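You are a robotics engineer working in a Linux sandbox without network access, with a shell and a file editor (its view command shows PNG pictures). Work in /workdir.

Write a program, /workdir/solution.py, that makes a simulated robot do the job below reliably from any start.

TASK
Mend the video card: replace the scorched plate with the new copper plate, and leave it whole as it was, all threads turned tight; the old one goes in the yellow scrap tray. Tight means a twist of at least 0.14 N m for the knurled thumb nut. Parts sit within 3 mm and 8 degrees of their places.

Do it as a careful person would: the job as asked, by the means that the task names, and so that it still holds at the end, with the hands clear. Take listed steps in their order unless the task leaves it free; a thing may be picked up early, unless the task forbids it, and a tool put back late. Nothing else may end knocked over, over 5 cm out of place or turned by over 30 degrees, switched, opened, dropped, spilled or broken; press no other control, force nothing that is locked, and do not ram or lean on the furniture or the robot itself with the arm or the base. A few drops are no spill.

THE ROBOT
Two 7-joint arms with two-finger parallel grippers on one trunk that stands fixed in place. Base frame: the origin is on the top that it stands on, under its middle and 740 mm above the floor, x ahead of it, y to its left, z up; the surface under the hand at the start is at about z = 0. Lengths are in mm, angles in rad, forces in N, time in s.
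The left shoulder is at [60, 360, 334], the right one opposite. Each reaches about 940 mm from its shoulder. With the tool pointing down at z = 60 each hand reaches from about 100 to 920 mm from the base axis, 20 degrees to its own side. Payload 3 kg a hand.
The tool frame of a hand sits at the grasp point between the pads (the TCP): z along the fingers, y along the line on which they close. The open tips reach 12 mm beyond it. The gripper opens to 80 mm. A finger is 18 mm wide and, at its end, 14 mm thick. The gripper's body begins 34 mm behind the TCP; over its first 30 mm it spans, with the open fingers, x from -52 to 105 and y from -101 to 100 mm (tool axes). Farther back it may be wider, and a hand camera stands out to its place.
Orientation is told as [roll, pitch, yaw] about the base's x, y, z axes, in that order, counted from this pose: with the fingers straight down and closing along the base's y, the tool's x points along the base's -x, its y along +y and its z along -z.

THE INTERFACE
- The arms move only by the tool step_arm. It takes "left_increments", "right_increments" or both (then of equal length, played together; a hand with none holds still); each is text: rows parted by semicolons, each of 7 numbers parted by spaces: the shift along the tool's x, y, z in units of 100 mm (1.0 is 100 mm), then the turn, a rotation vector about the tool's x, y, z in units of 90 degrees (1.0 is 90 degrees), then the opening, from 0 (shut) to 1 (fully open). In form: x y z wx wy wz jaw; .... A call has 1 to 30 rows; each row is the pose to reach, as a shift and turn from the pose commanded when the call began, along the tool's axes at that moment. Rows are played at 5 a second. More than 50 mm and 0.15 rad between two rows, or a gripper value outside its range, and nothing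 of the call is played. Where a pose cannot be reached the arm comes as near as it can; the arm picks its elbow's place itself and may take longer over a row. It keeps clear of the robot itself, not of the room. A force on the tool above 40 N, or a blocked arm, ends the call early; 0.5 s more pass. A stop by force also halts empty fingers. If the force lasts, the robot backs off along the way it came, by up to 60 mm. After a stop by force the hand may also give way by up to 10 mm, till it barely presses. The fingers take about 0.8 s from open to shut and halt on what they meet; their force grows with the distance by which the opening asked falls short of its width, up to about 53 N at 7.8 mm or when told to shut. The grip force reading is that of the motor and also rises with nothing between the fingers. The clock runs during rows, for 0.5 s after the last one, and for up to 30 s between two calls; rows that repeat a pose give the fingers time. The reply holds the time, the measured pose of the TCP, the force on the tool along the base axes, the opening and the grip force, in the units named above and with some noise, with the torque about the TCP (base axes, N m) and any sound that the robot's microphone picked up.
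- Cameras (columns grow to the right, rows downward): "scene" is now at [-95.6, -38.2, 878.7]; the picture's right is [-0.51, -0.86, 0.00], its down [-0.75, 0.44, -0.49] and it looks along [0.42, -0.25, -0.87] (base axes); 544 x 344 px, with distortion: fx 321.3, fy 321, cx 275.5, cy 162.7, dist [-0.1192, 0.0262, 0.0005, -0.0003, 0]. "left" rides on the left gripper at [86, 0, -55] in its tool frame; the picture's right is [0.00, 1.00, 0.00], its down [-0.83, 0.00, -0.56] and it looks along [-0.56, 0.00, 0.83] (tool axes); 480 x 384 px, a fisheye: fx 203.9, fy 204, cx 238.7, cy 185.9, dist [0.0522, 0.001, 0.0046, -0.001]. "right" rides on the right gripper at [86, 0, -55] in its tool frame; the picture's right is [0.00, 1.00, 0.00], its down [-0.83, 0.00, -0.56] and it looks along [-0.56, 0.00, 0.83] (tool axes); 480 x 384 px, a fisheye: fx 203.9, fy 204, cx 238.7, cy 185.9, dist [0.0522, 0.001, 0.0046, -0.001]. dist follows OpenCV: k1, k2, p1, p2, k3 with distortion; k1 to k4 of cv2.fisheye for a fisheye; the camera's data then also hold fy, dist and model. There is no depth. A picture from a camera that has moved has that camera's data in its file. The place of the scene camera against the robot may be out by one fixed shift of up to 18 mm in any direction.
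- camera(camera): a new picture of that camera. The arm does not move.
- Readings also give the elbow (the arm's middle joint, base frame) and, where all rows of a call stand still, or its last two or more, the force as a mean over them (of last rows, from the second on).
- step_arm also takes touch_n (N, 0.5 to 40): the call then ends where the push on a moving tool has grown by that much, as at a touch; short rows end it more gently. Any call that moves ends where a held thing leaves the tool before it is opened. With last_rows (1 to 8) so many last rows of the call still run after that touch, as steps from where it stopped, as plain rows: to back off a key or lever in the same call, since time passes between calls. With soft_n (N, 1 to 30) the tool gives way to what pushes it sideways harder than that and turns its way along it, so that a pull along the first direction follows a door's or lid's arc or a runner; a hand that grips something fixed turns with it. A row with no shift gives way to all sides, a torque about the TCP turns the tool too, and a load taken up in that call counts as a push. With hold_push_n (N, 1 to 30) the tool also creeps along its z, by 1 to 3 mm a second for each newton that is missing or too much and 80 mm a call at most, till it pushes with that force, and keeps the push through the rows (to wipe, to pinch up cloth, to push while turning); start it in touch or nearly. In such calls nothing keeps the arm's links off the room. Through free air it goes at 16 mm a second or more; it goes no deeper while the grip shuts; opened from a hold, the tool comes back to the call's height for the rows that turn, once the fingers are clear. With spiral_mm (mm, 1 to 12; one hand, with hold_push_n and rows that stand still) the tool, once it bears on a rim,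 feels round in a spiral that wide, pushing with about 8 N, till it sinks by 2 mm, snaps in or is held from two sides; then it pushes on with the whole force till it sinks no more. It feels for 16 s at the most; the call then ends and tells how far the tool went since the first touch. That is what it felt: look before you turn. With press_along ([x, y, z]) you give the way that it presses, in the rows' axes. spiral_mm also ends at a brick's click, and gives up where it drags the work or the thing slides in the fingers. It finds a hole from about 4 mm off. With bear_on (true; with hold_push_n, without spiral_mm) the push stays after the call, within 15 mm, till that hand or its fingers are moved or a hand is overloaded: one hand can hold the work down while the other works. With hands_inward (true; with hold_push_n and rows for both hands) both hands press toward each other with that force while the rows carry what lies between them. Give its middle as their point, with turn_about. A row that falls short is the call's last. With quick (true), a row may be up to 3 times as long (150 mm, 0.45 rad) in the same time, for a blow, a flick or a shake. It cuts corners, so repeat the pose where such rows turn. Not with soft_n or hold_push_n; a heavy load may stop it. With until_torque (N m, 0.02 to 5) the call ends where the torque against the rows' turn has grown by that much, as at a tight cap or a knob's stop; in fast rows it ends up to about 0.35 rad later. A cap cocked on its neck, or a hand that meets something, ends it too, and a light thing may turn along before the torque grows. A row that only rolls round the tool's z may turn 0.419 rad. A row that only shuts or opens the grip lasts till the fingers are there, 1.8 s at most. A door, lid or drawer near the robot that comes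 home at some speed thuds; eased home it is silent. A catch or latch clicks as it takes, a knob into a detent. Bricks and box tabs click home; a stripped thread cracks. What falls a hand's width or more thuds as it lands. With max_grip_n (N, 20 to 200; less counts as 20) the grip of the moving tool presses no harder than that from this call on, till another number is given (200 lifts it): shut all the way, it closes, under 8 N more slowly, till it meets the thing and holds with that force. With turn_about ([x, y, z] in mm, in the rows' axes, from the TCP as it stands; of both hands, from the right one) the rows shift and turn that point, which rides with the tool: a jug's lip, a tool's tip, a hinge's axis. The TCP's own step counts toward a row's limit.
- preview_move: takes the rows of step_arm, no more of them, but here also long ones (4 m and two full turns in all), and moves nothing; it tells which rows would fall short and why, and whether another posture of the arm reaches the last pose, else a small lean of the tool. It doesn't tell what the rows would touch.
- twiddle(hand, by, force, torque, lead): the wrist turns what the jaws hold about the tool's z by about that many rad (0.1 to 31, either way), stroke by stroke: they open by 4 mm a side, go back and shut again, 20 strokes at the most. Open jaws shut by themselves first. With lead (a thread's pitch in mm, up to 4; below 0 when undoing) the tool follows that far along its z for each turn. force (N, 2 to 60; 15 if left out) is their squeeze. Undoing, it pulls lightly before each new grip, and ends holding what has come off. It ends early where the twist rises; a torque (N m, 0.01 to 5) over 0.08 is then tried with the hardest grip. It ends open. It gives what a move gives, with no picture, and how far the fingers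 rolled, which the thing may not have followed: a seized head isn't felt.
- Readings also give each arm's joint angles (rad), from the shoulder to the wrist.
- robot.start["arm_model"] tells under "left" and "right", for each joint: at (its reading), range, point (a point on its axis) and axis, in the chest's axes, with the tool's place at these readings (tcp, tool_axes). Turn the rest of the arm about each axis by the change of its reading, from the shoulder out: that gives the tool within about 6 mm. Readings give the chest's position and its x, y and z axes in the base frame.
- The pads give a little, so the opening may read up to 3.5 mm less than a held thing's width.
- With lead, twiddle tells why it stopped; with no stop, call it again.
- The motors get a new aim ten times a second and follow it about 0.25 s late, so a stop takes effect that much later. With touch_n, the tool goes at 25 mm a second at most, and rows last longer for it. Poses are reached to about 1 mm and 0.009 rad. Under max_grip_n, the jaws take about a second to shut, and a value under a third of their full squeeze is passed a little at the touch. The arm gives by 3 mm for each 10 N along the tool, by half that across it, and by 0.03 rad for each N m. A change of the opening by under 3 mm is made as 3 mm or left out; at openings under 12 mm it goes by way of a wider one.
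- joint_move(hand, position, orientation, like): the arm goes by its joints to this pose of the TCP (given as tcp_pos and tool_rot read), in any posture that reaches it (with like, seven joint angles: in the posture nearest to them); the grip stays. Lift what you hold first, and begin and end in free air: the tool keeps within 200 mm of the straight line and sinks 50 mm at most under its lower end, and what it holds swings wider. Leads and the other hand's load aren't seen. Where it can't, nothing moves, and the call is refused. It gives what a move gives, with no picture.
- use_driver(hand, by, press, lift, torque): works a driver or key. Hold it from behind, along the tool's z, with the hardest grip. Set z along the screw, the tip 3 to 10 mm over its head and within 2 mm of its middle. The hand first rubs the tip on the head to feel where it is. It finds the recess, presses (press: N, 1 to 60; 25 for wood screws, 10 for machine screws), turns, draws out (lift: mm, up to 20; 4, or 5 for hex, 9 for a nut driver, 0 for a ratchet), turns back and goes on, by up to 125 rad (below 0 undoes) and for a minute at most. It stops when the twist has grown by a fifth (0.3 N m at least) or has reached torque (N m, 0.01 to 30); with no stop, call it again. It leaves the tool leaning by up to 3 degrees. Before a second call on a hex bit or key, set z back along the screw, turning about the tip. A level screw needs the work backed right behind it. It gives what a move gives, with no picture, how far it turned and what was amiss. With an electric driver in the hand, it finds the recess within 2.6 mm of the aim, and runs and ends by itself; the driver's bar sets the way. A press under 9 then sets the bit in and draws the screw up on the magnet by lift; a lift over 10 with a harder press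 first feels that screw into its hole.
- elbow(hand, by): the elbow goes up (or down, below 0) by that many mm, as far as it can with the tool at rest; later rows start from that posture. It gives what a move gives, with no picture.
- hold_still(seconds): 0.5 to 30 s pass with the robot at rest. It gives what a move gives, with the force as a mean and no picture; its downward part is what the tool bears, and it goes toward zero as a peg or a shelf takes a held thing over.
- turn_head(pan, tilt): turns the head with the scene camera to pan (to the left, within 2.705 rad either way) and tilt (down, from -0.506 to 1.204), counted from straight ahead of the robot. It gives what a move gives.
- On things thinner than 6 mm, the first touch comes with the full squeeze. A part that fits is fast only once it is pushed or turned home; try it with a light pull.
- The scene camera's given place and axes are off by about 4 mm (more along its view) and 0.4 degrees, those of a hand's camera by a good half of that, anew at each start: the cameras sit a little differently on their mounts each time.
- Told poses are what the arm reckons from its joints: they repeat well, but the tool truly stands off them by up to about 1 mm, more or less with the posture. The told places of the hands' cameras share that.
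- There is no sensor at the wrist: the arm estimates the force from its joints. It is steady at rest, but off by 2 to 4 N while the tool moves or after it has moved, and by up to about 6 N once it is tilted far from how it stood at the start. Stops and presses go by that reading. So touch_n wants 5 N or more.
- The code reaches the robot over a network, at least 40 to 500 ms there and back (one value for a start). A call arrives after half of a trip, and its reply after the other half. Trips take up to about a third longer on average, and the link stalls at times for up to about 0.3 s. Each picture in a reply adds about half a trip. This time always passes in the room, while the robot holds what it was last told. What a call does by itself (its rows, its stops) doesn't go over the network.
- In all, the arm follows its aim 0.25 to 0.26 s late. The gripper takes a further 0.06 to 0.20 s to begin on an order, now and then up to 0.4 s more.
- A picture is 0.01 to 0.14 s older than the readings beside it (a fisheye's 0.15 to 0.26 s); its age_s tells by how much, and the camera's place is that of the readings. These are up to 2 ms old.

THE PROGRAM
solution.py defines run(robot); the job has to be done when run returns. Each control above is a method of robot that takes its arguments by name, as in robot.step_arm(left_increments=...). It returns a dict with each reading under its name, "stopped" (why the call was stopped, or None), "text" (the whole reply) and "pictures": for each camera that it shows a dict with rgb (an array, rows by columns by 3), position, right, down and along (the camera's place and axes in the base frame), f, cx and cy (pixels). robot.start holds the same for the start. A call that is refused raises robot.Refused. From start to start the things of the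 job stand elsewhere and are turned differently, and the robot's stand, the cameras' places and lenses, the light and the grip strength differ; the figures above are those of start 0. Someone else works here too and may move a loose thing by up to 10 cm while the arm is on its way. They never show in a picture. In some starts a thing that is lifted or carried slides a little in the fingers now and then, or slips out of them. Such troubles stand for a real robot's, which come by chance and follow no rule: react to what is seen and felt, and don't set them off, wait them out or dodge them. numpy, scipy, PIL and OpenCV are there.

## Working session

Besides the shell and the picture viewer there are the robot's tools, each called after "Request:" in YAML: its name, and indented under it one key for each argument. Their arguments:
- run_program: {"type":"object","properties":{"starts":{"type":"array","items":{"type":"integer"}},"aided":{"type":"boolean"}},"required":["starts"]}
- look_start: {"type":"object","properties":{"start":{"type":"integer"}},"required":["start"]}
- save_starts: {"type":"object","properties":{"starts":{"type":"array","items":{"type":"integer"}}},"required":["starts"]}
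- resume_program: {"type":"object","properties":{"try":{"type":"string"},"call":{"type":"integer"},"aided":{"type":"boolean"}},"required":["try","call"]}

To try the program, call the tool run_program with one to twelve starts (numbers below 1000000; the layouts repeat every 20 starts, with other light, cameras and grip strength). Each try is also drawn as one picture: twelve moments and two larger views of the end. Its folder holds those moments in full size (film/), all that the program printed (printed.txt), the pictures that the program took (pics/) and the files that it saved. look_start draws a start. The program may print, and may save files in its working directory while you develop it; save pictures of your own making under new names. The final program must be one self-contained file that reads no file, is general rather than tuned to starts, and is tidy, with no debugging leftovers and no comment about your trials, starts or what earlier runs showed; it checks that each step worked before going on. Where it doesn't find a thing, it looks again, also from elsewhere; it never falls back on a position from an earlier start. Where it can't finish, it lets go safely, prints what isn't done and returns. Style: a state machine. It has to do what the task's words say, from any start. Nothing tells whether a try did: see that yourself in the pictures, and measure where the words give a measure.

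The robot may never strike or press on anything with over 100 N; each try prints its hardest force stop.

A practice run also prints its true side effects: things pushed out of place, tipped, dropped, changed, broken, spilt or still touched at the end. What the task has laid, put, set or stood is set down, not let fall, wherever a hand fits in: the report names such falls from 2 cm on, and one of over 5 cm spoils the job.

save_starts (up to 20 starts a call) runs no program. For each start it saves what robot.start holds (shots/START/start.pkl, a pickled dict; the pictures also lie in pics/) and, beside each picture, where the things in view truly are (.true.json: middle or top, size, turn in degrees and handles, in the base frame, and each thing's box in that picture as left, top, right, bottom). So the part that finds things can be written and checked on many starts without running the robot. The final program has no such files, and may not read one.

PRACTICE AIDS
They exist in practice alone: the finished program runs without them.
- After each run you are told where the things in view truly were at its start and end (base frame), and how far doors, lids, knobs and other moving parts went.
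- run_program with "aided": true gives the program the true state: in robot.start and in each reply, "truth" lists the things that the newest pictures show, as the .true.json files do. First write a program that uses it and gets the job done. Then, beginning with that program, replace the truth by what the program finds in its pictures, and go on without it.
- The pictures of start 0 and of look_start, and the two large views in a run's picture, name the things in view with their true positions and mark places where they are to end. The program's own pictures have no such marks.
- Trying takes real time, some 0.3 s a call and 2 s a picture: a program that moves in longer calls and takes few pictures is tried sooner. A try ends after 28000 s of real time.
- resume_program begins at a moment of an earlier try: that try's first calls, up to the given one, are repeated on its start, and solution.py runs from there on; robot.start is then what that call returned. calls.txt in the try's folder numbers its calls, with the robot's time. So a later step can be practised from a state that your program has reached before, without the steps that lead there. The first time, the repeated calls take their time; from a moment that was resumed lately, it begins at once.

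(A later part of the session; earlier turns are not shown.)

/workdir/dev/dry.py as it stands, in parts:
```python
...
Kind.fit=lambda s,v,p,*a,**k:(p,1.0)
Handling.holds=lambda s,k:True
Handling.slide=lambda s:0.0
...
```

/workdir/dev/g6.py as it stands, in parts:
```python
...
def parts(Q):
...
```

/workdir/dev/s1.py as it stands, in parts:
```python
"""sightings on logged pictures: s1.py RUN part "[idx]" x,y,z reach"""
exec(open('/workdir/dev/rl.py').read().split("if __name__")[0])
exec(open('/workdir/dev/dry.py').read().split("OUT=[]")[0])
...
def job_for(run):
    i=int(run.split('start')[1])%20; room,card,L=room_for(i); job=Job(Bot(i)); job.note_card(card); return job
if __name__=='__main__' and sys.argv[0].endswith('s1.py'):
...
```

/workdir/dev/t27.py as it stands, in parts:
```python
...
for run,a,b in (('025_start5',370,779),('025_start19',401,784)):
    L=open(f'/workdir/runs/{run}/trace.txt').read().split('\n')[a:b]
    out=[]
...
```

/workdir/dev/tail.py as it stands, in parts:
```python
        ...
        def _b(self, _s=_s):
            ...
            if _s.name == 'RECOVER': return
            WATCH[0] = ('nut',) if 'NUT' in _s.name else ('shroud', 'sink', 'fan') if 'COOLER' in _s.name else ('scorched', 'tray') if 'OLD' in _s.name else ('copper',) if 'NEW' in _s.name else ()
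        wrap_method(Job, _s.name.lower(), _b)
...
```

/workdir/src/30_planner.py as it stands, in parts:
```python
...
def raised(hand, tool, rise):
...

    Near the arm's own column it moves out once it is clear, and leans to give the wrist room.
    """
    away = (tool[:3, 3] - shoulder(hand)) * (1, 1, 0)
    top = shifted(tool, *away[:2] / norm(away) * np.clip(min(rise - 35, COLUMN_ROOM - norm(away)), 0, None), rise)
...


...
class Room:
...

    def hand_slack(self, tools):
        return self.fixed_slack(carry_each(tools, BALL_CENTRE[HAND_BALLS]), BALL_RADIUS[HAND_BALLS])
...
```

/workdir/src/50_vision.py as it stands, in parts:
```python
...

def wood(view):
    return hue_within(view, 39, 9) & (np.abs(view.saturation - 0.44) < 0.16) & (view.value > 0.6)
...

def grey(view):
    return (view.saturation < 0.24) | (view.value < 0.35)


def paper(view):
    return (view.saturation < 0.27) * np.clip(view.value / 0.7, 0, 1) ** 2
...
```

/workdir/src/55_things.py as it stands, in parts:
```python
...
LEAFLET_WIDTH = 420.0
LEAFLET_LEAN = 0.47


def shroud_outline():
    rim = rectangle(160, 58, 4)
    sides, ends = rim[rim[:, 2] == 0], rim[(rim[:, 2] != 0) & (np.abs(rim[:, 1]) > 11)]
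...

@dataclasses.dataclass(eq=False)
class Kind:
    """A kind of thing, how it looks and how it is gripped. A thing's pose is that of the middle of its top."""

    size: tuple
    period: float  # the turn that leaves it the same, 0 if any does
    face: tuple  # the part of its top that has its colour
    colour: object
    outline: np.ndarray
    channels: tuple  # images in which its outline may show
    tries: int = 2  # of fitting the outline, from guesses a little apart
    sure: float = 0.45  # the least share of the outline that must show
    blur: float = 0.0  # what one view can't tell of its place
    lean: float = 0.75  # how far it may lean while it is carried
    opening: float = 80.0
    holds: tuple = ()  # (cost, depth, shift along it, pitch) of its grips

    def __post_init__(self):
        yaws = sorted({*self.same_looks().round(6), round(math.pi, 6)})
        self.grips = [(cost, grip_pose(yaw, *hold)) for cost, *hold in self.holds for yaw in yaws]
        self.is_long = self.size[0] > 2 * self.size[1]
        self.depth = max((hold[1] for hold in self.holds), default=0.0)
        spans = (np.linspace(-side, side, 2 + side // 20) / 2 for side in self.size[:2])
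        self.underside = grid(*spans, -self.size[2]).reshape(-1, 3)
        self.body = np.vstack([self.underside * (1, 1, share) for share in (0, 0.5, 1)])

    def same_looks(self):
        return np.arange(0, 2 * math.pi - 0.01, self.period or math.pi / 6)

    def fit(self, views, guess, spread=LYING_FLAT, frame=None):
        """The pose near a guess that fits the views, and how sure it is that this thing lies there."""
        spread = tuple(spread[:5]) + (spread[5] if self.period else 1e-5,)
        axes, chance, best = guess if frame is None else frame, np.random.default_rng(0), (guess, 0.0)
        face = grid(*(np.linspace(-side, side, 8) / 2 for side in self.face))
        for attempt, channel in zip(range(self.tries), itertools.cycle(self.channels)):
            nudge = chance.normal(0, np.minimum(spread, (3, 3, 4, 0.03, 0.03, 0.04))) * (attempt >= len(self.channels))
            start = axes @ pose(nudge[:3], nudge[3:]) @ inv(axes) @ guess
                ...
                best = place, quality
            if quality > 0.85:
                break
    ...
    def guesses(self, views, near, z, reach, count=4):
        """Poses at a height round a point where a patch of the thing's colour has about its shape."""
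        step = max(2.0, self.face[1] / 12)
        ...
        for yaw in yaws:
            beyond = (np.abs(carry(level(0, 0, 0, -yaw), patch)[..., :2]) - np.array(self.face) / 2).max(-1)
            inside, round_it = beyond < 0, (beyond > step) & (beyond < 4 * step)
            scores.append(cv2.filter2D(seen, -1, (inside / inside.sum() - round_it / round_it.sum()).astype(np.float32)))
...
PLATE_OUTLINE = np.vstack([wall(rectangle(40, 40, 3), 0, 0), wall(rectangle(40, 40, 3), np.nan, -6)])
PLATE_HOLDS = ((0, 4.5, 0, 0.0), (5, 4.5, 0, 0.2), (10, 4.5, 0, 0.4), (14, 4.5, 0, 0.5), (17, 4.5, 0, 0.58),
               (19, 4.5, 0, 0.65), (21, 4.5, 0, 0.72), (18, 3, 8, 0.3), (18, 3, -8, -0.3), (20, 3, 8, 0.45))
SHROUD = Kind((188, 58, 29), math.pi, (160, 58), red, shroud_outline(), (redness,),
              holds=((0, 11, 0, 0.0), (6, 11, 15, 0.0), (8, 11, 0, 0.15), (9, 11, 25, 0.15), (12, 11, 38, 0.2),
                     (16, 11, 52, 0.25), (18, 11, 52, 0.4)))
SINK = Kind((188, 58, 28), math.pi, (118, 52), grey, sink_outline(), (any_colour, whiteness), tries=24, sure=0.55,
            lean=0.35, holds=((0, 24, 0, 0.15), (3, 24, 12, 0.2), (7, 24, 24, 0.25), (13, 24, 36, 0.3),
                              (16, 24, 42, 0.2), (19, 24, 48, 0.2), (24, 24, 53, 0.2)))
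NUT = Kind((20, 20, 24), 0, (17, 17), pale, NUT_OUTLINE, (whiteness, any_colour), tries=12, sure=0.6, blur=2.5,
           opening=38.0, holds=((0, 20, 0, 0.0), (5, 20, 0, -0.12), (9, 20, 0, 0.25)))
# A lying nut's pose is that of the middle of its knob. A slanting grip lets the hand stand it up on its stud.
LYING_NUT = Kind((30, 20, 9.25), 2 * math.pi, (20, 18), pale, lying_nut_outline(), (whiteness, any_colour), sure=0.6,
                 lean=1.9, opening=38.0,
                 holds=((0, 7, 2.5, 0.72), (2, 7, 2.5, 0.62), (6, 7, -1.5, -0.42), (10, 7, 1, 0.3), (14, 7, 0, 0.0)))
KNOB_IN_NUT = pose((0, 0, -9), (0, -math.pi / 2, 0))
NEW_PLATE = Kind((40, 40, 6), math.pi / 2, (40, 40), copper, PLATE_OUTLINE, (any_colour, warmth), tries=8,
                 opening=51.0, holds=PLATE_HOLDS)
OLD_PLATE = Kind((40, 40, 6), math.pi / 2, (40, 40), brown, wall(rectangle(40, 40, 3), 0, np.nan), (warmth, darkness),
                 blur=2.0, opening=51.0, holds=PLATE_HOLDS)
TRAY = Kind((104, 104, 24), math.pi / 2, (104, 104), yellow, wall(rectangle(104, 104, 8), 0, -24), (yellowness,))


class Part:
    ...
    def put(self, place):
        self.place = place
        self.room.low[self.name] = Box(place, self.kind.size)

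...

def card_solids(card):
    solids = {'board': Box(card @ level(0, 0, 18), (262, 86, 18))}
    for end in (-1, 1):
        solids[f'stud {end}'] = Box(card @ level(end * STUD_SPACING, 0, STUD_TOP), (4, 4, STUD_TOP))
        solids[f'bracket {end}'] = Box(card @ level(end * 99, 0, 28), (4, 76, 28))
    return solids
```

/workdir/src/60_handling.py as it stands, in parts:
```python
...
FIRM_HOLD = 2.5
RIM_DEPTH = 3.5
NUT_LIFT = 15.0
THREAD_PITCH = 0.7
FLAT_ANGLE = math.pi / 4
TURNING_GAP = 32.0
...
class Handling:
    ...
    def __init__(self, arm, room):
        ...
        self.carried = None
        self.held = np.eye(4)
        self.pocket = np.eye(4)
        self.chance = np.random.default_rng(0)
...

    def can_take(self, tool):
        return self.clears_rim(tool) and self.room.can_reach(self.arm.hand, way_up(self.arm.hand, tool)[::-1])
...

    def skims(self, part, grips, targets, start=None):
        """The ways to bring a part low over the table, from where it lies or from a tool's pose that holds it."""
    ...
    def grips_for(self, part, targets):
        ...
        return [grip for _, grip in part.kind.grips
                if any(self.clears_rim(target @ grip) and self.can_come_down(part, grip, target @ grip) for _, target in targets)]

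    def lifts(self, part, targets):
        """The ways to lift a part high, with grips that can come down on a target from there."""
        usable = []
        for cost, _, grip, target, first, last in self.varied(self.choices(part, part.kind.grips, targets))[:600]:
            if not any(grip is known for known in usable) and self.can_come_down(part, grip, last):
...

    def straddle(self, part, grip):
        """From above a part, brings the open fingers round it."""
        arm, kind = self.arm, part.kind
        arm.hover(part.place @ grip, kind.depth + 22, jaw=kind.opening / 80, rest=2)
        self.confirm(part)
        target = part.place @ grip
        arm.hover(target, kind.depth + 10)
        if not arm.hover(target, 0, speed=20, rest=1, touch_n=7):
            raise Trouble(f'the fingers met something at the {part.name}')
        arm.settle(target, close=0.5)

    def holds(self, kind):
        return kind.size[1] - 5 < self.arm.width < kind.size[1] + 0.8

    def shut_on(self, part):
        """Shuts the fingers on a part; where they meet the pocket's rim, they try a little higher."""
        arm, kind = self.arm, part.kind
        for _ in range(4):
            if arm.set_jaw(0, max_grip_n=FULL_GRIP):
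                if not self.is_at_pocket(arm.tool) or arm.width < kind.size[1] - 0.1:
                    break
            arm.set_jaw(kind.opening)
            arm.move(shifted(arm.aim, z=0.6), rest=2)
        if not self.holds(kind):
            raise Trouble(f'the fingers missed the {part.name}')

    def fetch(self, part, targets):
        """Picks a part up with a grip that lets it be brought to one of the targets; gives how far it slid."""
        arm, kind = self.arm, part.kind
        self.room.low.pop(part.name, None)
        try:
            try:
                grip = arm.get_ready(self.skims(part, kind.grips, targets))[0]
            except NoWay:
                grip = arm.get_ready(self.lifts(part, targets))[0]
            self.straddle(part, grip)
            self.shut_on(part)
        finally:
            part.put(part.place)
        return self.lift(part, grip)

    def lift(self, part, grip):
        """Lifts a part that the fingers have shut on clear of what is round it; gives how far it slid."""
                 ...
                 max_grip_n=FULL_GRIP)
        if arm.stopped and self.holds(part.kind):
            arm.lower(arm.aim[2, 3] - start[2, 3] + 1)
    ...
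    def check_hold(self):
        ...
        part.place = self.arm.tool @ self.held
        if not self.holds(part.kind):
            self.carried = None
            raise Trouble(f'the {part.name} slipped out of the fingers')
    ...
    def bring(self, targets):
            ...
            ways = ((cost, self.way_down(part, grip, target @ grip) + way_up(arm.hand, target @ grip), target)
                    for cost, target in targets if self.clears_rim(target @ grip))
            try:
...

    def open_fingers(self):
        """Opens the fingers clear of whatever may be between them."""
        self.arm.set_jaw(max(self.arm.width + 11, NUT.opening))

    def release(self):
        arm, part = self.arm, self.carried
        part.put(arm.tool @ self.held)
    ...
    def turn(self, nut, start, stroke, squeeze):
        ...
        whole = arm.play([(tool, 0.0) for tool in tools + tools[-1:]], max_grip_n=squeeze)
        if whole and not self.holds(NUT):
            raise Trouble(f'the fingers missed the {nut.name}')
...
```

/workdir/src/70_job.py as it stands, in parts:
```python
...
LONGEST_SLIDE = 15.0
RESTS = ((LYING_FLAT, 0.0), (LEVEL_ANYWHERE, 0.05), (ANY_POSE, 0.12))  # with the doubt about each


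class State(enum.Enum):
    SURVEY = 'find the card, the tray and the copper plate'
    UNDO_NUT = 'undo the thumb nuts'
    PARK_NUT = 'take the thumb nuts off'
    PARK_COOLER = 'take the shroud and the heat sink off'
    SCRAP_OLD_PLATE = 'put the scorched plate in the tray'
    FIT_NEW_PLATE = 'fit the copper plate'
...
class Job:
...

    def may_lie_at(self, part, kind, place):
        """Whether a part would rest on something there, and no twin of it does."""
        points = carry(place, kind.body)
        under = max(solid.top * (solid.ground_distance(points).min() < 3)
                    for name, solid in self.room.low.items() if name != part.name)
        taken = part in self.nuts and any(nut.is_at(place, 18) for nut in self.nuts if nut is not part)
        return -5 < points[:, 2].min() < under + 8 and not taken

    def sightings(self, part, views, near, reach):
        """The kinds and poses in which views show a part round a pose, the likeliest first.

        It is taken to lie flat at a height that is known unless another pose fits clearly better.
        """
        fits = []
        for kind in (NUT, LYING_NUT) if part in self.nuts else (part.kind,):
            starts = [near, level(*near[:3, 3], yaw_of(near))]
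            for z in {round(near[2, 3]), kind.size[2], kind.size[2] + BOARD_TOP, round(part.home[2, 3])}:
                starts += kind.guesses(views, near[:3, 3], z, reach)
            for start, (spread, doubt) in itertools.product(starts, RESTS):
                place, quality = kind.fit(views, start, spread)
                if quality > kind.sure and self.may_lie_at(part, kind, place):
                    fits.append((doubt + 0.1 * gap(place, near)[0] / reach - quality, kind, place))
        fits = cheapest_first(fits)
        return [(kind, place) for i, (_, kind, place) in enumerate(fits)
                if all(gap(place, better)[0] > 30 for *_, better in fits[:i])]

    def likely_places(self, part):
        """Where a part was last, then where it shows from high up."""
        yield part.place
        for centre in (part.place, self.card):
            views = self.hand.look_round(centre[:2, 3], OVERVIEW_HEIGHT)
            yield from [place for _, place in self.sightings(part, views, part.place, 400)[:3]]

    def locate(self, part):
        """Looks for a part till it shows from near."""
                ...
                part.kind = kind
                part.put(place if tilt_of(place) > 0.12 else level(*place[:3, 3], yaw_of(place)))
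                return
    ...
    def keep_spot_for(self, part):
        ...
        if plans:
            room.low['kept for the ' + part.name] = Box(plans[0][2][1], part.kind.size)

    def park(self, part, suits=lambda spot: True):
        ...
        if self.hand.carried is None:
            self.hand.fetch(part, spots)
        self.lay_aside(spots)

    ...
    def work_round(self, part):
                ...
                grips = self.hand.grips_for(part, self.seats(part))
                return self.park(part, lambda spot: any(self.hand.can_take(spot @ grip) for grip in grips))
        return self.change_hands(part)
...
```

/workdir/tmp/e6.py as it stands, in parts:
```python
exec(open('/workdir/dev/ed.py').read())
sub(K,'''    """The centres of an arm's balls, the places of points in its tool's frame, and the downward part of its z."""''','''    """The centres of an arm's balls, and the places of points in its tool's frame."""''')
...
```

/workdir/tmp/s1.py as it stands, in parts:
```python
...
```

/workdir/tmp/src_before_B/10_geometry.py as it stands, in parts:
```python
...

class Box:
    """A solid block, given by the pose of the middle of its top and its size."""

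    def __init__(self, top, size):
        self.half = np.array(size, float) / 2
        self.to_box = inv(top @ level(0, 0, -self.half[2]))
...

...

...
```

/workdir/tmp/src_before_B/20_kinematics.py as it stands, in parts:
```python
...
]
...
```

View /workdir/tmp/m.png

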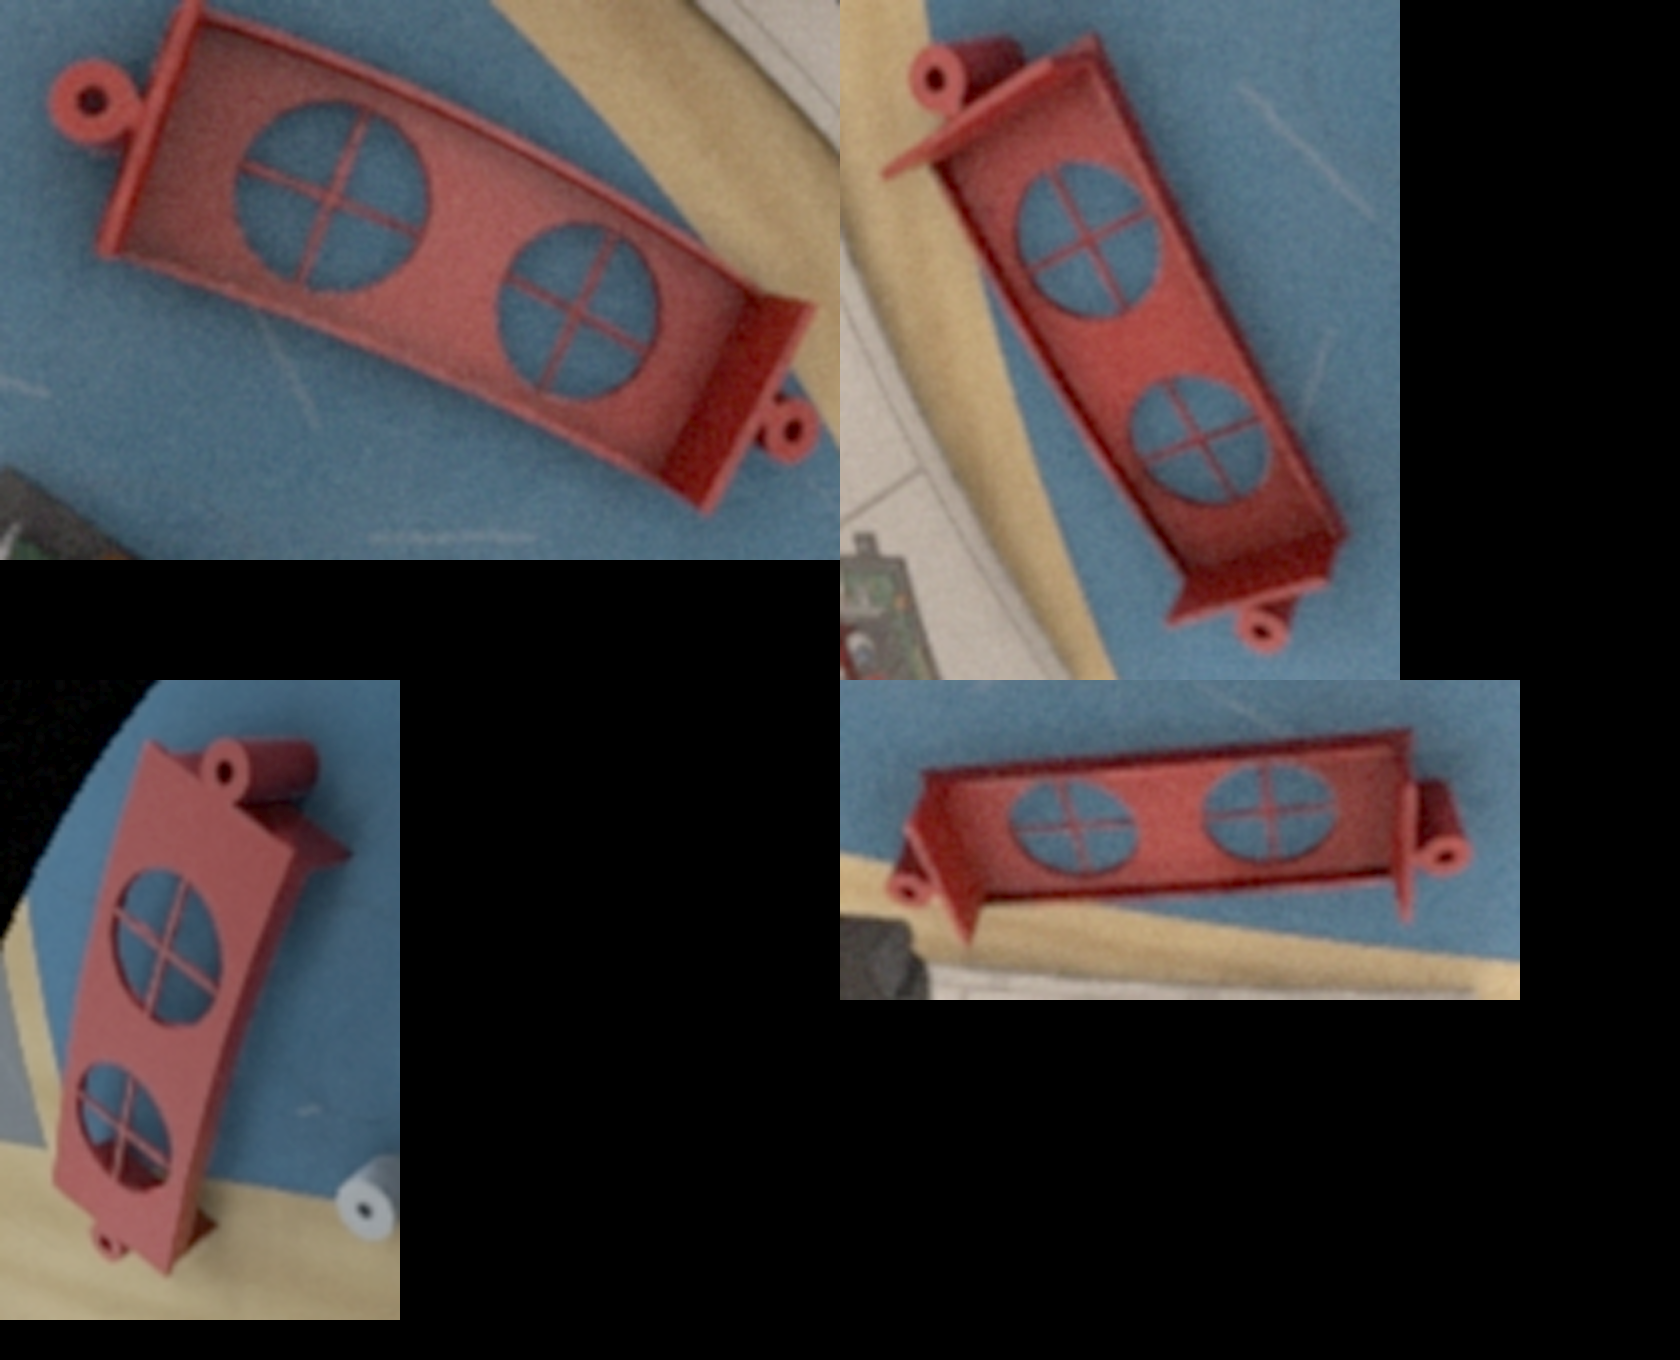

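```bash
cd /workdir; cp -r src tmp/src_before_C; cat > tmp/e1.py <<'E'
exec(open('/workdir/dev/ed.py').read())
G='/workdir/src/10_geometry.py'
between(G,'class Box:','    def distance(self, points):','''class Box:
    """A solid block, given by the pose of the middle of its top and its size.

    Its pieces (x, y, z, length, width, height), smaller blocks in its frame, give its shape more closely.
    """

    def __init__(self, top, size, pieces=None):
        self.half = np.array(size, float) / 2
        self.to_box = inv(top @ level(0, 0, -self.half[2]))
        self.top = top[2, 3] + np.abs(top[2, :2]) @ self.half[:2]
        self.pieces = [self] if pieces is None else [Box(top @ level(*piece[:3]), piece[3:]) for piece in pieces]

''')
sub(P,'''    Near the arm's own column it moves out once it is clear, and leans to give the wrist room.
    """
    away =''','''    It first keeps to the plane of its pads. Near the arm's own column it moves out once it is clear,
    and leans to give the wrist room.
    """
    tool = shifted(tool, *-tool[:2, 1] * tool[2, 1] / (1.01 - tool[2, 1] ** 2) * np.clip(rise, 0, 35))
    away =''')
sub(P,'''    def hand_slack(self, tools):''','''    def pieces(self, but=None):
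        return [piece for name, solid in self.low.items() if name != but for piece in solid.pieces]

    def finger_room(self, hand, tool, opening, but):
        """By how many mm the open fingers miss the table and all things but one as they come down to a pose."""
        finger = FINGER + (0, opening / 2, 0)
        points = carry_each([raised(hand, tool, rise) for rise in (1, 10, 20)], np.vstack([finger, finger * (1, -1, 1)]))
        return min(points[..., 2].min(), *(piece.distance(points).min() for piece in self.pieces(but)))

    def hand_slack(self, tools):''')
sub(K,'''BALL_LINK = np''','''# Points on a finger, from the middle of its pad.
FINGER = np.array([(x, y, z) for x in np.linspace(-9, 9, 5) for y, z in
                   ((0, -8), (0, 12), (5, 12), (10, 12), (14.5, 12), (14.5, -6), (21, -14), (27, -22), (27, -34))])
BALL_LINK = np''')
sub(V,'''def wood(view):''','''def deep_blue(view):
    return hue_within(view, 219, 14) & (view.saturation > 0.36) & (view.value > 0.3)


def wood(view):''')
sub(V,'''def grey(view):
    return (view.saturation < 0.24) | (view.value < 0.35)


''','')
between(T,'@dataclasses.dataclass(eq=False)','    def same_looks','''@dataclasses.dataclass(eq=False)
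class Kind:
    """A kind of thing, how it looks and how it is gripped. A thing's pose is that of the middle of its top."""

    size: tuple
    period: float  # the turn that leaves it the same, 0 if any does
    face: tuple  # the size of its top
    colour: object
    outline: np.ndarray
    channels: tuple  # images in which its outline may show
    patches: tuple = ()  # (x, length, width) of what has its colour, if not the whole top
    pieces: tuple = None  # as a box has them
    tries: int = 2  # of fitting the outline, from guesses a little apart
    sure: float = 0.45  # the least share of the outline that must show
    blur: float = 0.0  # what one view can't tell of its place
    lean: float = 0.75  # how far it may lean while it is carried
    opening: float = 80.0
    holds: tuple = ()  # (cost, depth, shift along it, pitch) of its grips
    spare: tuple = (np.eye(4), 0.0, ())  # frame, width and holds of grips that will only do to lay it aside

    def __post_init__(self):
        yaws = sorted({*self.same_looks().round(6), round(math.pi, 6)})
        self.grips = [(cost, grip_pose(yaw, *hold)) for cost, *hold in self.holds for yaw in yaws]
        frame, self.spare_width, spare_holds = self.spare
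        self.spare_grips = [(cost, frame @ grip_pose(yaw, *hold)) for cost, *hold in spare_holds for yaw in yaws]
        self.patches = self.patches or ((0, *self.face),)
        self.is_long = self.size[0] > 2 * self.size[1]
        self.depth = max((hold[1] for hold in self.holds), default=0.0)
        spans = (np.linspace(-side, side, 2 + side // 20) / 2 for side in self.size[:2])
        self.underside = grid(*spans, -self.size[2]).reshape(-1, 3)
        self.body = np.vstack([self.underside * (1, 1, share) for share in (0, 0.5, 1)])

    def width_in(self, grip):
        return self.spare_width if any(grip is spare for _, spare in self.spare_grips) else self.size[1]

''')
sub(T,'''        face = grid(*(np.linspace(-side, side, 8) / 2 for side in self.face))
''','''        face = np.array([grid(*(np.linspace(-side, side, 8) / 2 for side in size)) + (x, 0, 0) for x, *size in self.patches])
''')
sub(T,'''            beyond = (np.abs(carry(level(0, 0, 0, -yaw), patch)[..., :2]) - np.array(self.face) / 2).max(-1)
''','''            turned = carry(level(0, 0, 0, -yaw), patch)[..., :2]
            beyond = np.min([(np.abs(turned - (x, 0)) - np.array(size) / 2).max(-1) for x, *size in self.patches], 0)
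''')
sub(T,"where a patch of the thing's colour has about its shape","where the thing's colour shows in about its shape")
between(T,'PLATE_HOLDS = ','KNOB_IN_NUT =','''PLATE_HOLDS = ((0, 4.5, 0, 0.0), (5, 4.5, 0, 0.2), (10, 4.5, 0, 0.4), (14, 4.5, 0, 0.5), (17, 4.5, 0, 0.58),
               (19, 4.5, 0, 0.65), (21, 4.5, 0, 0.72), (18, 3, 8, 0.3), (18, 3, -8, -0.3), (20, 3, 8, 0.45),
               (22, 3, 8, 0.58), (24, 3, 12, 0.52), (25, 3, 12, 0.62), (22, 3, -10, 0.0), (22, 3, 10, 0.0))
SHROUD = Kind((188, 58, 29), math.pi, (160, 58), red, shroud_outline(), (redness,),
              pieces=((0, 0, 0, 160, 58, 29), (0, 0, 0, 188, 16, 29)),
              holds=((0, 11, 0, 0.0), (6, 11, 15, 0.0), (8, 11, 0, 0.15), (9, 11, 25, 0.15), (12, 11, 38, 0.2),
                     (16, 11, 52, 0.25), (18, 11, 52, 0.4), (10, 7, 0, 0.0), (22, 11, 68, 0.2)),
              spare=(np.eye(4), 16, ((28, 11, 91, 0.0), (30, 11, 92.5, 0.2))))
SINK = Kind((188, 58, 28), math.pi, (118, 52), deep_blue, sink_outline(), (any_colour, whiteness),
            patches=((-33, 11, 11), (33, 11, 11)), tries=24, sure=0.55, lean=0.35,
            pieces=((0, 0, 0, 118, 52, 8), (0, 0, -8, 126, 58, 20), (0, 0, -25, 188, 16, 3)),
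            holds=((0, 24, 0, 0.15), (3, 24, 12, 0.2), (7, 24, 24, 0.25), (13, 24, 36, 0.3), (16, 24, 42, 0.2),
                   (19, 24, 48, 0.2), (24, 24, 53, 0.2), (9, 20, 0, 0.1), (14, 15, 0, 0.0), (24, 15, 22, 0.1)))
NUT = Kind((20, 20, 24), 0, (17, 17), pale, NUT_OUTLINE, (whiteness, any_colour), tries=12, sure=0.6, blur=2.5,
           opening=38.0, holds=((0, 20, 0, 0.0), (5, 20, 0, -0.12), (9, 20, 0, 0.25), (13, 10, 0, 0.0)))
# A lying nut's pose is that of the middle of its knob. A slanting grip lets the hand stand it up on its stud.
LYING_NUT = Kind((30, 20, 9.25), 2 * math.pi, (20, 18), pale, lying_nut_outline(), (whiteness, any_colour),
                 pieces=((-3, 0, 9.25, 24, 20, 18.5),), sure=0.6, lean=1.9, opening=38.0,
                 holds=((0, 7, 2.5, 0.72), (2, 7, 2.5, 0.62), (6, 7, -1.5, -0.42), (10, 7, 1, 0.3), (14, 7, 0, 0.0),
                        (7, 3, 2.5, 0.72), (16, 2, 0, 0.0)),
                 spare=(level(-3, 0, 0, math.pi / 2), 24, ((18, 6, 0, 0.0), (22, 6, 0, 0.4), (24, 2, 0, 0.0))))
''')
sub(T,'''TRAY = Kind((104, 104, 24), math.pi / 2, (104, 104), yellow, wall(rectangle(104, 104, 8), 0, -24), (yellowness,))
''','''TRAY = Kind((104, 104, 24), math.pi / 2, (104, 104), yellow, wall(rectangle(104, 104, 8), 0, -24), (yellowness,),
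            pieces=((0, 0, -20, 104, 104, 4), (50, 0, 0, 4, 104, 24), (-50, 0, 0, 4, 104, 24),
                    (0, 50, 0, 104, 4, 24), (0, -50, 0, 104, 4, 24)))
''')
sub(T,"Box(place, self.kind.size)","Box(place, self.kind.size, self.kind.pieces)")
sub(T,'''LEAFLET_LEAN = 0.47
''','''LEAFLET_LEAN = 0.47
# (x, y, top, length, width) of the card's base, lugs, board, edge connector, pocket and clamps.
CARD_PIECES = ((0, 0, 5, 226, 92), (0, 0, 9, 268, 24), (0, 0, 12, 202, 70), (-23, -38, 12, 88, 8), (0, 0, 17, 46, 46),
               (70, 38, 16, 18, 15), (70, -38, 16, 18, 15), (-70, 38, 16, 18, 15))
''')
between(T,'def card_solids','    return solids','''def card_solids(card):
    pieces = [(x, y, top - 18, length, width, top) for x, y, top, length, width in CARD_PIECES]
    solids = {'board': Box(card @ level(0, 0, 18), (262, 86, 18), pieces),
              'bracket': Box(card @ level(-101, 0, 28), (4, 76, 28))}
    for end in (-1, 1):
        solids[f'stud {end}'] = Box(card @ level(end * STUD_SPACING, 0, STUD_TOP), (4, 4, STUD_TOP))
''')

# handling
sub(H,'''RIM_DEPTH = 3.5
''','''RIM_DEPTH = 3.5
FINGER_ROOM = 2.4
STEEPEST_TOOL = 1.3
''')
sub(H,'''        self.held = np.eye(4)
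        self.pocket''','''        self.held, self.width = np.eye(4), 0.0
        self.misses = []
        self.pocket''')
between(H,'    def can_take(self, tool):','    def skims(','''    def opening_for(self, part, place, grip):
        """The widest opening that leaves the fingers room round a part, and how much room that is."""
        width = part.kind.width_in(grip)
        openings = (part.kind.opening + width - part.kind.size[1], width + 10, width + 6)
        rooms = [min(self.room.finger_room(self.arm.hand, place @ grip, opening, part.name), (opening - width) / 2, 4)
                 for opening in openings]
        best = np.argmax(np.round(rooms, 1))
        return openings[best], rooms[best]

    def taking_cost(self, part, place, grip):
        """What speaks against taking a part there with a grip; inf if it can't be done. Troubles make it bolder."""
        hand, tool = self.arm.hand, place @ grip
        if not self.clears_rim(tool) or self.room.hand_slack([tool])[0] <= 0:
            return math.inf
        want = max(0.0, FINGER_ROOM - self.opening_for(part, place, grip)[1])
        if want > FINGER_ROOM + self.variety / 4 or not self.room.can_reach(hand, way_up(hand, tool)[::-1]):
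            return math.inf
        return 8 * want + 14 * sum(np.less(gap(tool, missed), (4, 0.1)).all() for missed in self.misses)

    def choices(self, part, grips, targets, start=None):
        """Grips and targets that the hand has room for, as (cost, want of room, grip, target, first and last pose)."""
        for grip_cost, grip in grips:
            first = part.place @ grip if start is None else start
            grip_cost += self.taking_cost(part, part.place, grip) if start is None else 0.0
            if grip_cost == math.inf:
                continue
            lasts = [target @ grip for _, target in targets]
            for (target_cost, target), last, slack in zip(targets, lasts, self.room.hand_slack(lasts)):
                want = max(0.0, AMPLE_SLACK - slack)
                if slack > (0 if start is None else -4) and self.may_end_at(last):
                    yield grip_cost + target_cost + want + 3 * gap(first, last)[1], want, grip, target, first, last

''')
sub(H,'''    def opening_for(''','''    def may_end_at(self, tool):
        return self.clears_rim(tool) and tilt_of(tool) < STEEPEST_TOOL

    def opening_for(''')
sub(H,"if any(self.clears_rim(target @ grip) and self.can_come_down(part, grip, target @ grip) for _, target in targets)]",
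      "if any(self.may_end_at(target @ grip) and self.can_come_down(part, grip, target @ grip)\n                       for _, target in targets)]")
sub(H,"def lifts(self, part, targets):","def lifts(self, part, grips, targets):")
sub(H,"self.varied(self.choices(part, part.kind.grips, targets))[:600]","self.varied(self.choices(part, grips, targets))[:600]")
between(H,'    def straddle(','    def lift(self','''    def straddle(self, part, grip):
        """From above a part, brings the open fingers round it. A first touch may be just a swing of the reading."""
        arm, kind = self.arm, part.kind
        arm.hover(part.place @ grip, kind.depth + 22, jaw=kind.opening / 80, rest=2)
        self.confirm(part)
        target, self.width = part.place @ grip, kind.width_in(grip)
        opening = self.opening_for(part, part.place, grip)[0]
        arm.hover(target, kind.depth + 10, jaw=opening / 80, rest=3 * (opening != kind.opening))
        if not any(arm.hover(target, 0, speed=20, rest=1, touch_n=7) for _ in range(2)):
            self.misses.append(target)
            raise Trouble(f'the fingers met something at the {part.name}')
        arm.settle(target, close=0.5)

    def holds(self):
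        return self.width - 5 < self.arm.width < self.width + 0.8

    def shut_on(self, part):
        """Shuts the fingers on a part; where they meet the pocket's rim, they try a little higher."""
        arm, opening = self.arm, self.arm.width
        for _ in range(4):
            if arm.set_jaw(0, max_grip_n=FULL_GRIP):
                if not self.is_at_pocket(arm.tool) or arm.width < self.width - 0.1:
                    break
            arm.set_jaw(opening)
            arm.move(shifted(arm.aim, z=0.6), rest=2)
        if not self.holds():
            self.misses.append(arm.aim)
            arm.set_jaw(opening)
            raise Trouble(f'the fingers missed the {part.name}')

    def fetch(self, part, targets, spare=False):
        """Picks a part up with a grip that lets it be brought to one of the targets; gives how far it slid."""
        arm, grips = self.arm, part.kind.grips + part.kind.spare_grips * spare
        self.room.low.pop(part.name, None)
        try:
            try:
                grip = arm.get_ready(self.skims(part, grips, targets))[0]
            except NoWay:
                grip = arm.get_ready(self.lifts(part, grips, targets))[0]
            self.straddle(part, grip)
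            self.shut_on(part)
        finally:
            part.put(part.place)
        return self.lift(part, grip)

''')
sub(H,"if arm.stopped and self.holds(part.kind):","if arm.stopped and self.holds():")
sub(H,"        if not self.holds(part.kind):\n            self.carried = None","        if not self.holds():\n            self.carried = None")
sub(H,"for cost, target in targets if self.clears_rim(target @ grip))","for cost, target in targets if self.may_end_at(target @ grip))")
sub(H,"if whole and not self.holds(NUT):","if whole and not self.holds():")
between(H,'    def open_fingers(self):','    def release(self):','''    def open_fingers(self):
        """Opens the fingers clear of whatever may be between them."""
        if self.arm.jaw * 80 < self.width + 5:
            self.arm.set_jaw(max(self.arm.width, self.width) + 8)

''')

# job
between(J,'RESTS = (','\n\nclass State','''CLEAR_FIT = 0.85
LEANS = ((0, 0, 0), (0.3, 0, 0), (-0.3, 0, 0), (0, 0.2, 0), (0, -0.2, 0))
''')
between(J,'    def may_lie_at(','    def likely_places(','''    def may_lie_at(self, part, kind, place):
        """Whether a part could rest on something there, and no twin of it does."""
        points = carry(place, kind.body)
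        under = max(solid.top * (solid.ground_distance(points).min() < 3) for solid in self.room.pieces(part.name))
        taken = part in self.nuts and any(nut.is_at(place, 18) for nut in self.nuts if nut is not part)
        return -5 < points[:, 2].min() < max(under + 8, HOLDER_TOP) and not taken

    def sightings(self, part, views, near, reach):
        """The kinds and poses in which views show a part round a pose, the likeliest first.

        It is taken to lie flat at a height that is known unless another pose fits clearly better.
        """
        def fitted(kind, start, spread, doubt):
            place, quality = kind.fit(views, start, spread)
            return doubt + 0.1 * gap(place, near)[0] / reach - quality, quality, kind, place

        def distinct(fits):
            fits = cheapest_first(fits)
            return [fit for i, fit in enumerate(fits) if all(gap(fit[3], better[3])[0] > 30 for better in fits[:i])]

        fits = []
        for kind in (NUT, LYING_NUT) if part in self.nuts else (part.kind,):
            starts = [level(*near[:3, 3], yaw_of(near))] + [part.home] * int(gap(part.home, near)[0] < reach + 40)
            for z in {round(near[2, 3]), kind.size[2], kind.size[2] + BOARD_TOP, round(part.home[2, 3])}:
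                starts += kind.guesses(views, near[:3, 3], z, reach)
            fits += [fitted(kind, start, LYING_FLAT, 0.0) for start in starts]
            fits += [fitted(kind, start, LEVEL_ANYWHERE, 0.05) for start in starts]
        for _ in range(2):
            fits += [fitted(kind, place @ pose(turn=lean), ANY_POSE, 0.12)
                     for _, quality, kind, place in distinct(fits)[:3] if 0.15 < quality < CLEAR_FIT for lean in LEANS]
        fits = [fit for fit in fits if fit[1] > fit[2].sure and self.may_lie_at(part, *fit[2:])]
        return [fit[2:] for fit in distinct(fits)]

''')
sub(J,"part.put(place if tilt_of(place) > 0.12 else","part.put(place if tilt_of(place) > 0.04 else")
sub(J,"Box(plans[0][2][1], part.kind.size)","Box(plans[0][2][1], part.kind.size, ())")
sub(J,"            self.hand.fetch(part, spots)\n","            self.hand.fetch(part, spots, spare=True)\n")
sub(J,"return self.park(part, lambda spot: any(self.hand.can_take(spot @ grip) for grip in grips))",
      "return self.park(part, lambda spot: any(self.hand.taking_cost(part, spot, grip) < 5 for grip in grips))")
sub(T,"            if quality > 0.85:","            if quality > CLEAR_FIT:")
sub(J,"CLEAR_FIT = 0.85\n","")
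sub(T,"LEAFLET_LEAN = 0.47\n","LEAFLET_LEAN = 0.47\nCLEAR_FIT = 0.85\n")
E
python3 tmp/e1.py; cat dev/ed.py; cat dev/lib.py | head -20; sed -i 's/Handling.holds=lambda s,k:True/Handling.holds=lambda s:True/' dev/dry.py; grep -n "grey" src/*.py
export OMP_NUM_THREADS=1; (python3 dev/s1.py 031_start4 sink "[20,21,22,23]" "258,194,100,-2.356" 70 & python3 dev/s1.py 031_start66 new_plate "[25,26,27]" "77,215,19,0.9" 70; wait)
```

```text
def sub(path, old, new):
    path='/workdir/'+path; s=open(path).read()
    assert s.count(old)==1, (path, s.count(old), old)
    open(path,'w').write(s.replace(old,new))
def between(path, start, end, new):
    path='/workdir/'+path; s=open(path).read()
    assert s.count(start)==1, (path, s.count(start), start)
    a=s.index(start); b=s.index(end,a+1) if end else len(s)
    open(path,'w').write(s[:a]+new+s[b:])
K,P,A,V,T,H,J=('src/'+n+'.py' for n in ('20_kinematics','30_planner','40_arm','50_vision','55_things','60_handling','70_job'))
import glob,sys,json,pickle,time
for _f in sorted(glob.glob('/workdir/src/*.py')):
    exec(compile(open(_f).read(),_f,'exec'))
np.set_printoptions(linewidth=200,suppress=True,precision=2)
def trace(*a): pass
LEAF={15:None,16:None}
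def layout(i):
    T=[]
    for f in glob.glob(f'/workdir/shots/{i}/pics/*.true.json'): T+=json.load(open(f))['things']
    out={}
    for t in T:
        if 'centre' in t: out.setdefault(t['name'],level(*t['centre'],math.radians(t['yaw'])))
    return out
src/50_vision.py:127:def grey(view):
src/50_vision.py:193:    """Where a grey image falls off across an outline, or a coloured one changes: pixels, normals and strengths."""
src/55_things.py:139:SINK = Kind((188, 58, 28), math.pi, (118, 52), grey, sink_outline(), (any_colour, whiteness), tries=24, sure=0.55,
27 fits 31s
    0.41 (188, 58, 28) [283.22 221.1   37.75   0.    -0.    45.54]
    0.39 (188, 58, 28) [220.91 160.77  33.44   0.19  -6.36  42.92]
    0.36 (188, 58, 28) [227.23 163.62  47.99  -0.     0.    45.18]
    0.34 (188, 58, 28) [227.9  163.24  40.    -0.     0.    43.28]
    0.34 (188, 58, 28) [284.14 220.49  48.    -0.    -0.    45.4 ]
    0.34 (188, 58, 28) [281.95 218.1   44.86  -0.     0.    45.14]
    0.33 (188, 58, 28) [220.43 159.98  48.     0.    -0.    42.28]
    0.33 (188, 58, 28) [217.68 156.65  40.9    5.57  -2.55  38.6 ]
[('wide heat sink', [258.0, 194.0, 30.0], -135.0, 0)]Traceback (most recent call last):
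  File "/workdir/tmp/e1.py", line 3, in <module>
    between(G,'class Box:','    def distance(self, points):','''class Box:
    ~~~~~~~^^^^^^^^^^^^^^^^^^^^^^^^^^^^^^^^^^^^^^^^^^^^^^^^^^^^^^^^^^^^^^^
        """A solid block, given by the pose of the middle of its top and its size.
        ^^^^^^^^^^^^^^^^^^^^^^^^^^^^^^^^^^^^^^^^^^^^^^^^^^^^^^^^^^^^^^^^^^^^^^^^^^
    ...<9 lines>...
    
    
    ''')
    ^^^^
  File "<string>", line 6, in between
FileNotFoundError: [Errno 2] No such file or directory: '/workdir//workdir/src/10_geometry.py'
Traceback (most recent call last):
  File "/workdir/dev/s1.py", line 13, in <module>
    for kind,place in job.sightings(part,vs,near,float(sys.argv[5])): print(kind.size,rep(place))
                      ~~~~~~~~~~~~~^^^^^^^^^^^^^^^^^^^^^^^^^^^^^^^^^
  File "/workdir/src/70_job.py", line 216, in sightings
    for z in {round(near[2, 3]), kind.size[2], kind.size[2] + BOARD_TOP, round(part.home[2, 3])}:
                                                                               ~~~~~~~~~^^^^^^
TypeError: 'NoneType' object is not subscriptable
```

```bash
cd /workdir; sed -i "s#G='/workdir/src/10_geometry.py'#G='src/10_geometry.py'#" tmp/e1.py; python3 tmp/e1.py
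sed -i "s/job.note_card(card); return job/job.note_card(card); job.new_plate.begin_at(at_height(L['copper plate'],19)); job.tray.begin_at(card@level(288,121,24)); return job/" dev/s1.py
export OMP_NUM_THREADS=1; (python3 dev/s1.py 031_start4 sink "[20,21,22,23]" "258,194,100,-2.356" 70 > tmp/o1 & python3 dev/s1.py 031_start66 new_plate "[25,26,27]" "77,215,19,0.9" 70 > tmp/o2; wait); cat tmp/o1 tmp/o2; grep -n "picture" runs/031_start0/trace.txt | cut -c1-170 | tail -22 | head -12
```

```text
(188, 58, 28) [ 257.6   194.26   48.     -0.     -0.   -134.69]
52 fits 69s
    0.85 (188, 58, 28) [ 257.6   194.26   48.     -0.     -0.   -134.69]
    0.85 (188, 58, 28) [257.59 194.26  48.    -0.     0.    45.31]
    0.4 (188, 58, 28) [257.18 194.26  40.    -0.     0.    45.01]
    0.24 (188, 58, 28) [ 257.21  186.45   97.65    8.87  -21.99 -128.41]
    0.23 (188, 58, 28) [ 258.77  191.04   97.18   14.77    6.19 -134.04]
    0.23 (188, 58, 28) [200.03 208.74 106.62   0.8   -0.49 171.04]
    0.23 (188, 58, 28) [197.69 205.03  99.51  15.3  -18.54 165.85]
    0.22 (188, 58, 28) [203.5  210.37  19.62  -0.    -0.    41.52]
[('wide heat sink', [258.0, 194.0, 30.0], -135.0, 0)]
(40, 40, 6) [  77.3   214.02   19.     -0.     -0.   -127.08]
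10 fits 0s
    0.97 (40, 40, 6) [  77.3   214.02   19.     -0.     -0.   -127.08]
    0.97 (40, 40, 6) [ 77.31 214.01  19.08  -0.     0.    52.91]
    0.34 (40, 40, 6) [ 75.4  211.75   6.     0.     0.    52.78]
[('copper plate', [77.0, 213.0, 16.0], -127.0, 0), ('plate holder', [54.0, 182.0, 7.0], -127.0, 0)]
260:   #200 picture 20 sink [246.0, -280.0, 30.0] y-90.0 t0; fan [245.0, -247.0, 42.0] y-90.0 t0; fan [246.0, -313.0, 42.0] y-90.0 t0; shroud [202.0, -40.0, 15.0] y-149.0
266:   #205 picture 21 sink [246.0, -280.0, 86.0] y-90.0 t0; fan [246.0, -247.0, 98.0] y-90.0 t0; fan [246.0, -313.0, 98.0] y-90.0 t0; shroud [202.0, -40.0, 15.0] y-149.0
283:   #217 picture 22 sink [314.0, -282.0, 17.0] y-90.0 t16; fan [318.0, -249.0, 29.0] y-90.0 t16; fan [318.0, -315.0, 29.0] y-90.0 t16; shroud [202.0, -40.0, 15.0] y-14
286:   #220 picture 23 sink [314.0, -282.0, 17.0] y-90.0 t16; fan [318.0, -249.0, 29.0] y-90.0 t16; fan [318.0, -315.0, 29.0] y-90.0 t16; shroud [202.0, -40.0, 15.0] y-14
290:   #224 picture 24 sink [314.0, -282.0, 17.0] y-90.0 t16; fan [318.0, -249.0, 29.0] y-90.0 t16; fan [318.0, -315.0, 29.0] y-90.0 t16; shroud [202.0, -40.0, 15.0] y-14
293:   #227 picture 25 sink [314.0, -282.0, 17.0] y-90.0 t16; fan [318.0, -249.0, 29.0] y-90.0 t16; fan [318.0, -315.0, 29.0] y-90.0 t16; shroud [202.0, -40.0, 15.0] y-14
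320:   #232 picture 26 sink [314.0, -282.0, 17.0] y-90.0 t16; fan [318.0, -249.0, 29.0] y-90.0 t16; fan [318.0, -315.0, 29.0] y-90.0 t16; shroud [202.0, -40.0, 15.0] y-14
335:   #244 picture 27 sink [314.0, -282.0, 17.0] y-90.0 t16; fan [318.0, -249.0, 29.0] y-90.0 t16; fan [318.0, -315.0, 29.0] y-90.0 t16; shroud [202.0, -40.0, 15.0] y-14
338:   #247 picture 28 sink [314.0, -282.0, 17.0] y-90.0 t16; fan [318.0, -249.0, 29.0] y-90.0 t16; fan [318.0, -315.0, 29.0] y-90.0 t16; shroud [202.0, -40.0, 15.0] y-14
342:   #251 picture 29 sink [314.0, -282.0, 17.0] y-90.0 t16; fan [318.0, -249.0, 29.0] y-90.0 t16; fan [318.0, -315.0, 29.0] y-90.0 t16; shroud [202.0, -40.0, 15.0] y-14
345:   #254 picture 30 sink [314.0, -282.0, 17.0] y-90.0 t16; fan [318.0, -249.0, 29.0] y-90.0 t16; fan [318.0, -315.0, 29.0] y-90.0 t16; shroud [202.0, -40.0, 15.0] y-14
368:   #258 picture 31 sink [314.0, -282.0, 17.0] y-90.0 t16; fan [318.0, -249.0, 29.0] y-90.0 t16; fan [318.0, -315.0, 29.0] y-90.0 t16; shroud [202.0, -40.0, 15.0] y-14
```

```bash
cd /workdir; cat > tmp/e2.py <<'E'
exec(open('/workdir/dev/ed.py').read())
between(J,'        for _ in range(2):\n            fits += [fitted','\n    def likely_places','''        for _ in range(2):
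            if not any(fit[1] > CLEAR_FIT - 0.05 for fit in plausible(fits)):
                fits += [fitted(kind, place @ pose(turn=lean), ANY_POSE, 0.12)
                         for _, quality, kind, place in distinct(fits)[:3] if quality > 0.15 for lean in LEANS]
        return [fit[2:] for fit in distinct(plausible(fits))]
''')
sub(J,'''        fits = []
        for kind in (NUT, LYING_NUT)''','''        def plausible(fits):
            return [fit for fit in fits if fit[1] > fit[2].sure and self.may_lie_at(part, *fit[2:])]

        fits = []
        for kind in (NUT, LYING_NUT)''')
E
python3 tmp/e2.py
cat > dev/s2.py <<'E'
"""s2.py RUN...: sightings on the first near look of every recovery, against the truth."""
exec(open('/workdir/dev/s1.py').read().split("if __name__")[0])
import re
for run in sys.argv[1:]:
    job=job_for(run); VV=views(run); parts={p.name:p for p in (job.shroud,job.sink,job.old_plate,job.new_plate,*job.nuts)}
    eps=[]; cur=None
    for line in open(f'/workdir/runs/{run}/trace.txt'):
        if line.startswith('=='):
            m=re.match(r'== RECOVER (.*) (left|right) t',line); cur=None
            if m and m[1] in parts: cur=[]; eps.append((m[1],cur))
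        m=re.search(r' picture (\d+) ',line)
        if m and cur is not None: cur.append(int(m[1]))
    done=set()
    for name,idx in eps:
        idx=[i for i in idx if norm(VV[i].tool[:3,3]-VV[idx[0]].tool[:3,3])<8][:4]
        if not idx or VV[idx[0]].width<79: continue
        part=parts[name]; word={'scorched plate':'scorched','copper plate':'copper'}.get(name,name.split()[-1]); c=VV[idx[0]].tool[:3,3]
        tr=sorted([t for i in idx for t in VV[i].truth if word in t['name']],key=lambda t:norm(np.subtract(t['centre'],c)[:2]))[:1]
        key=(name,str(tr and tr[0]['centre']))
        if key in done: continue
        done.add(key); t0=time.time()
        for n in job.nuts: n.place=n.home if n is part else level(0,0,500)
        Q=[]; _fit=Kind.fit
        def fit(s,*a,**k): r=_fit(s,*a,**k); Q.append((r[0],r[1])); return r
        Kind.fit=fit; S=job.sightings(part,[VV[i] for i in idx],level(c[0],c[1],70),70); Kind.fit=_fit
        out=[(k.size[0],carry(p,(0,0,0) if k is LYING_NUT else (0,0,-18 if k is SINK else -k.size[2]/2)).round(1),'y%.0f t%.0f q%.2f'%(np.degrees(yaw_of(p)),np.degrees(tilt_of(p)),[q for a,q in Q if a is p][0])) for k,p in S[:2]]
        print(run,name,idx,'%.0fs'%(time.time()-t0),[(t['centre'],t['yaw'],t['tilt']) for t in tr],'->',*out,flush=True)
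E
export OMP_NUM_THREADS=1; (python3 dev/s2.py 031_start0 031_start1 031_start2 031_start3 031_start4 029_start59 > tmp/o1 2>&1 & python3 dev/s2.py 031_start5 031_start7 031_start8 031_start19 031_start12 031_start78 > tmp/o2 2>&1; wait); cat tmp/o1 tmp/o2
```

```text
Traceback (most recent call last):
  File "/workdir/dev/s2.py", line 2, in <module>
    exec(open('/workdir/dev/s1.py').read().split("if __name__")[0])
    ~~~~^^^^^^^^^^^^^^^^^^^^^^^^^^^^^^^^^^^^^^^^^^^^^^^^^^^^^^^^^^^
  File "<string>", line 2
    exec(open('/workdir/dev/rl.py').read().split("
                                                 ^
SyntaxError: unterminated string literal (detected at line 2)
Traceback (most recent call last):
  File "/workdir/dev/s2.py", line 2, in <module>
    exec(open('/workdir/dev/s1.py').read().split("if __name__")[0])
    ~~~~^^^^^^^^^^^^^^^^^^^^^^^^^^^^^^^^^^^^^^^^^^^^^^^^^^^^^^^^^^^
  File "<string>", line 2
    exec(open('/workdir/dev/rl.py').read().split("
                                                 ^
SyntaxError: unterminated string literal (detected at line 2)
```

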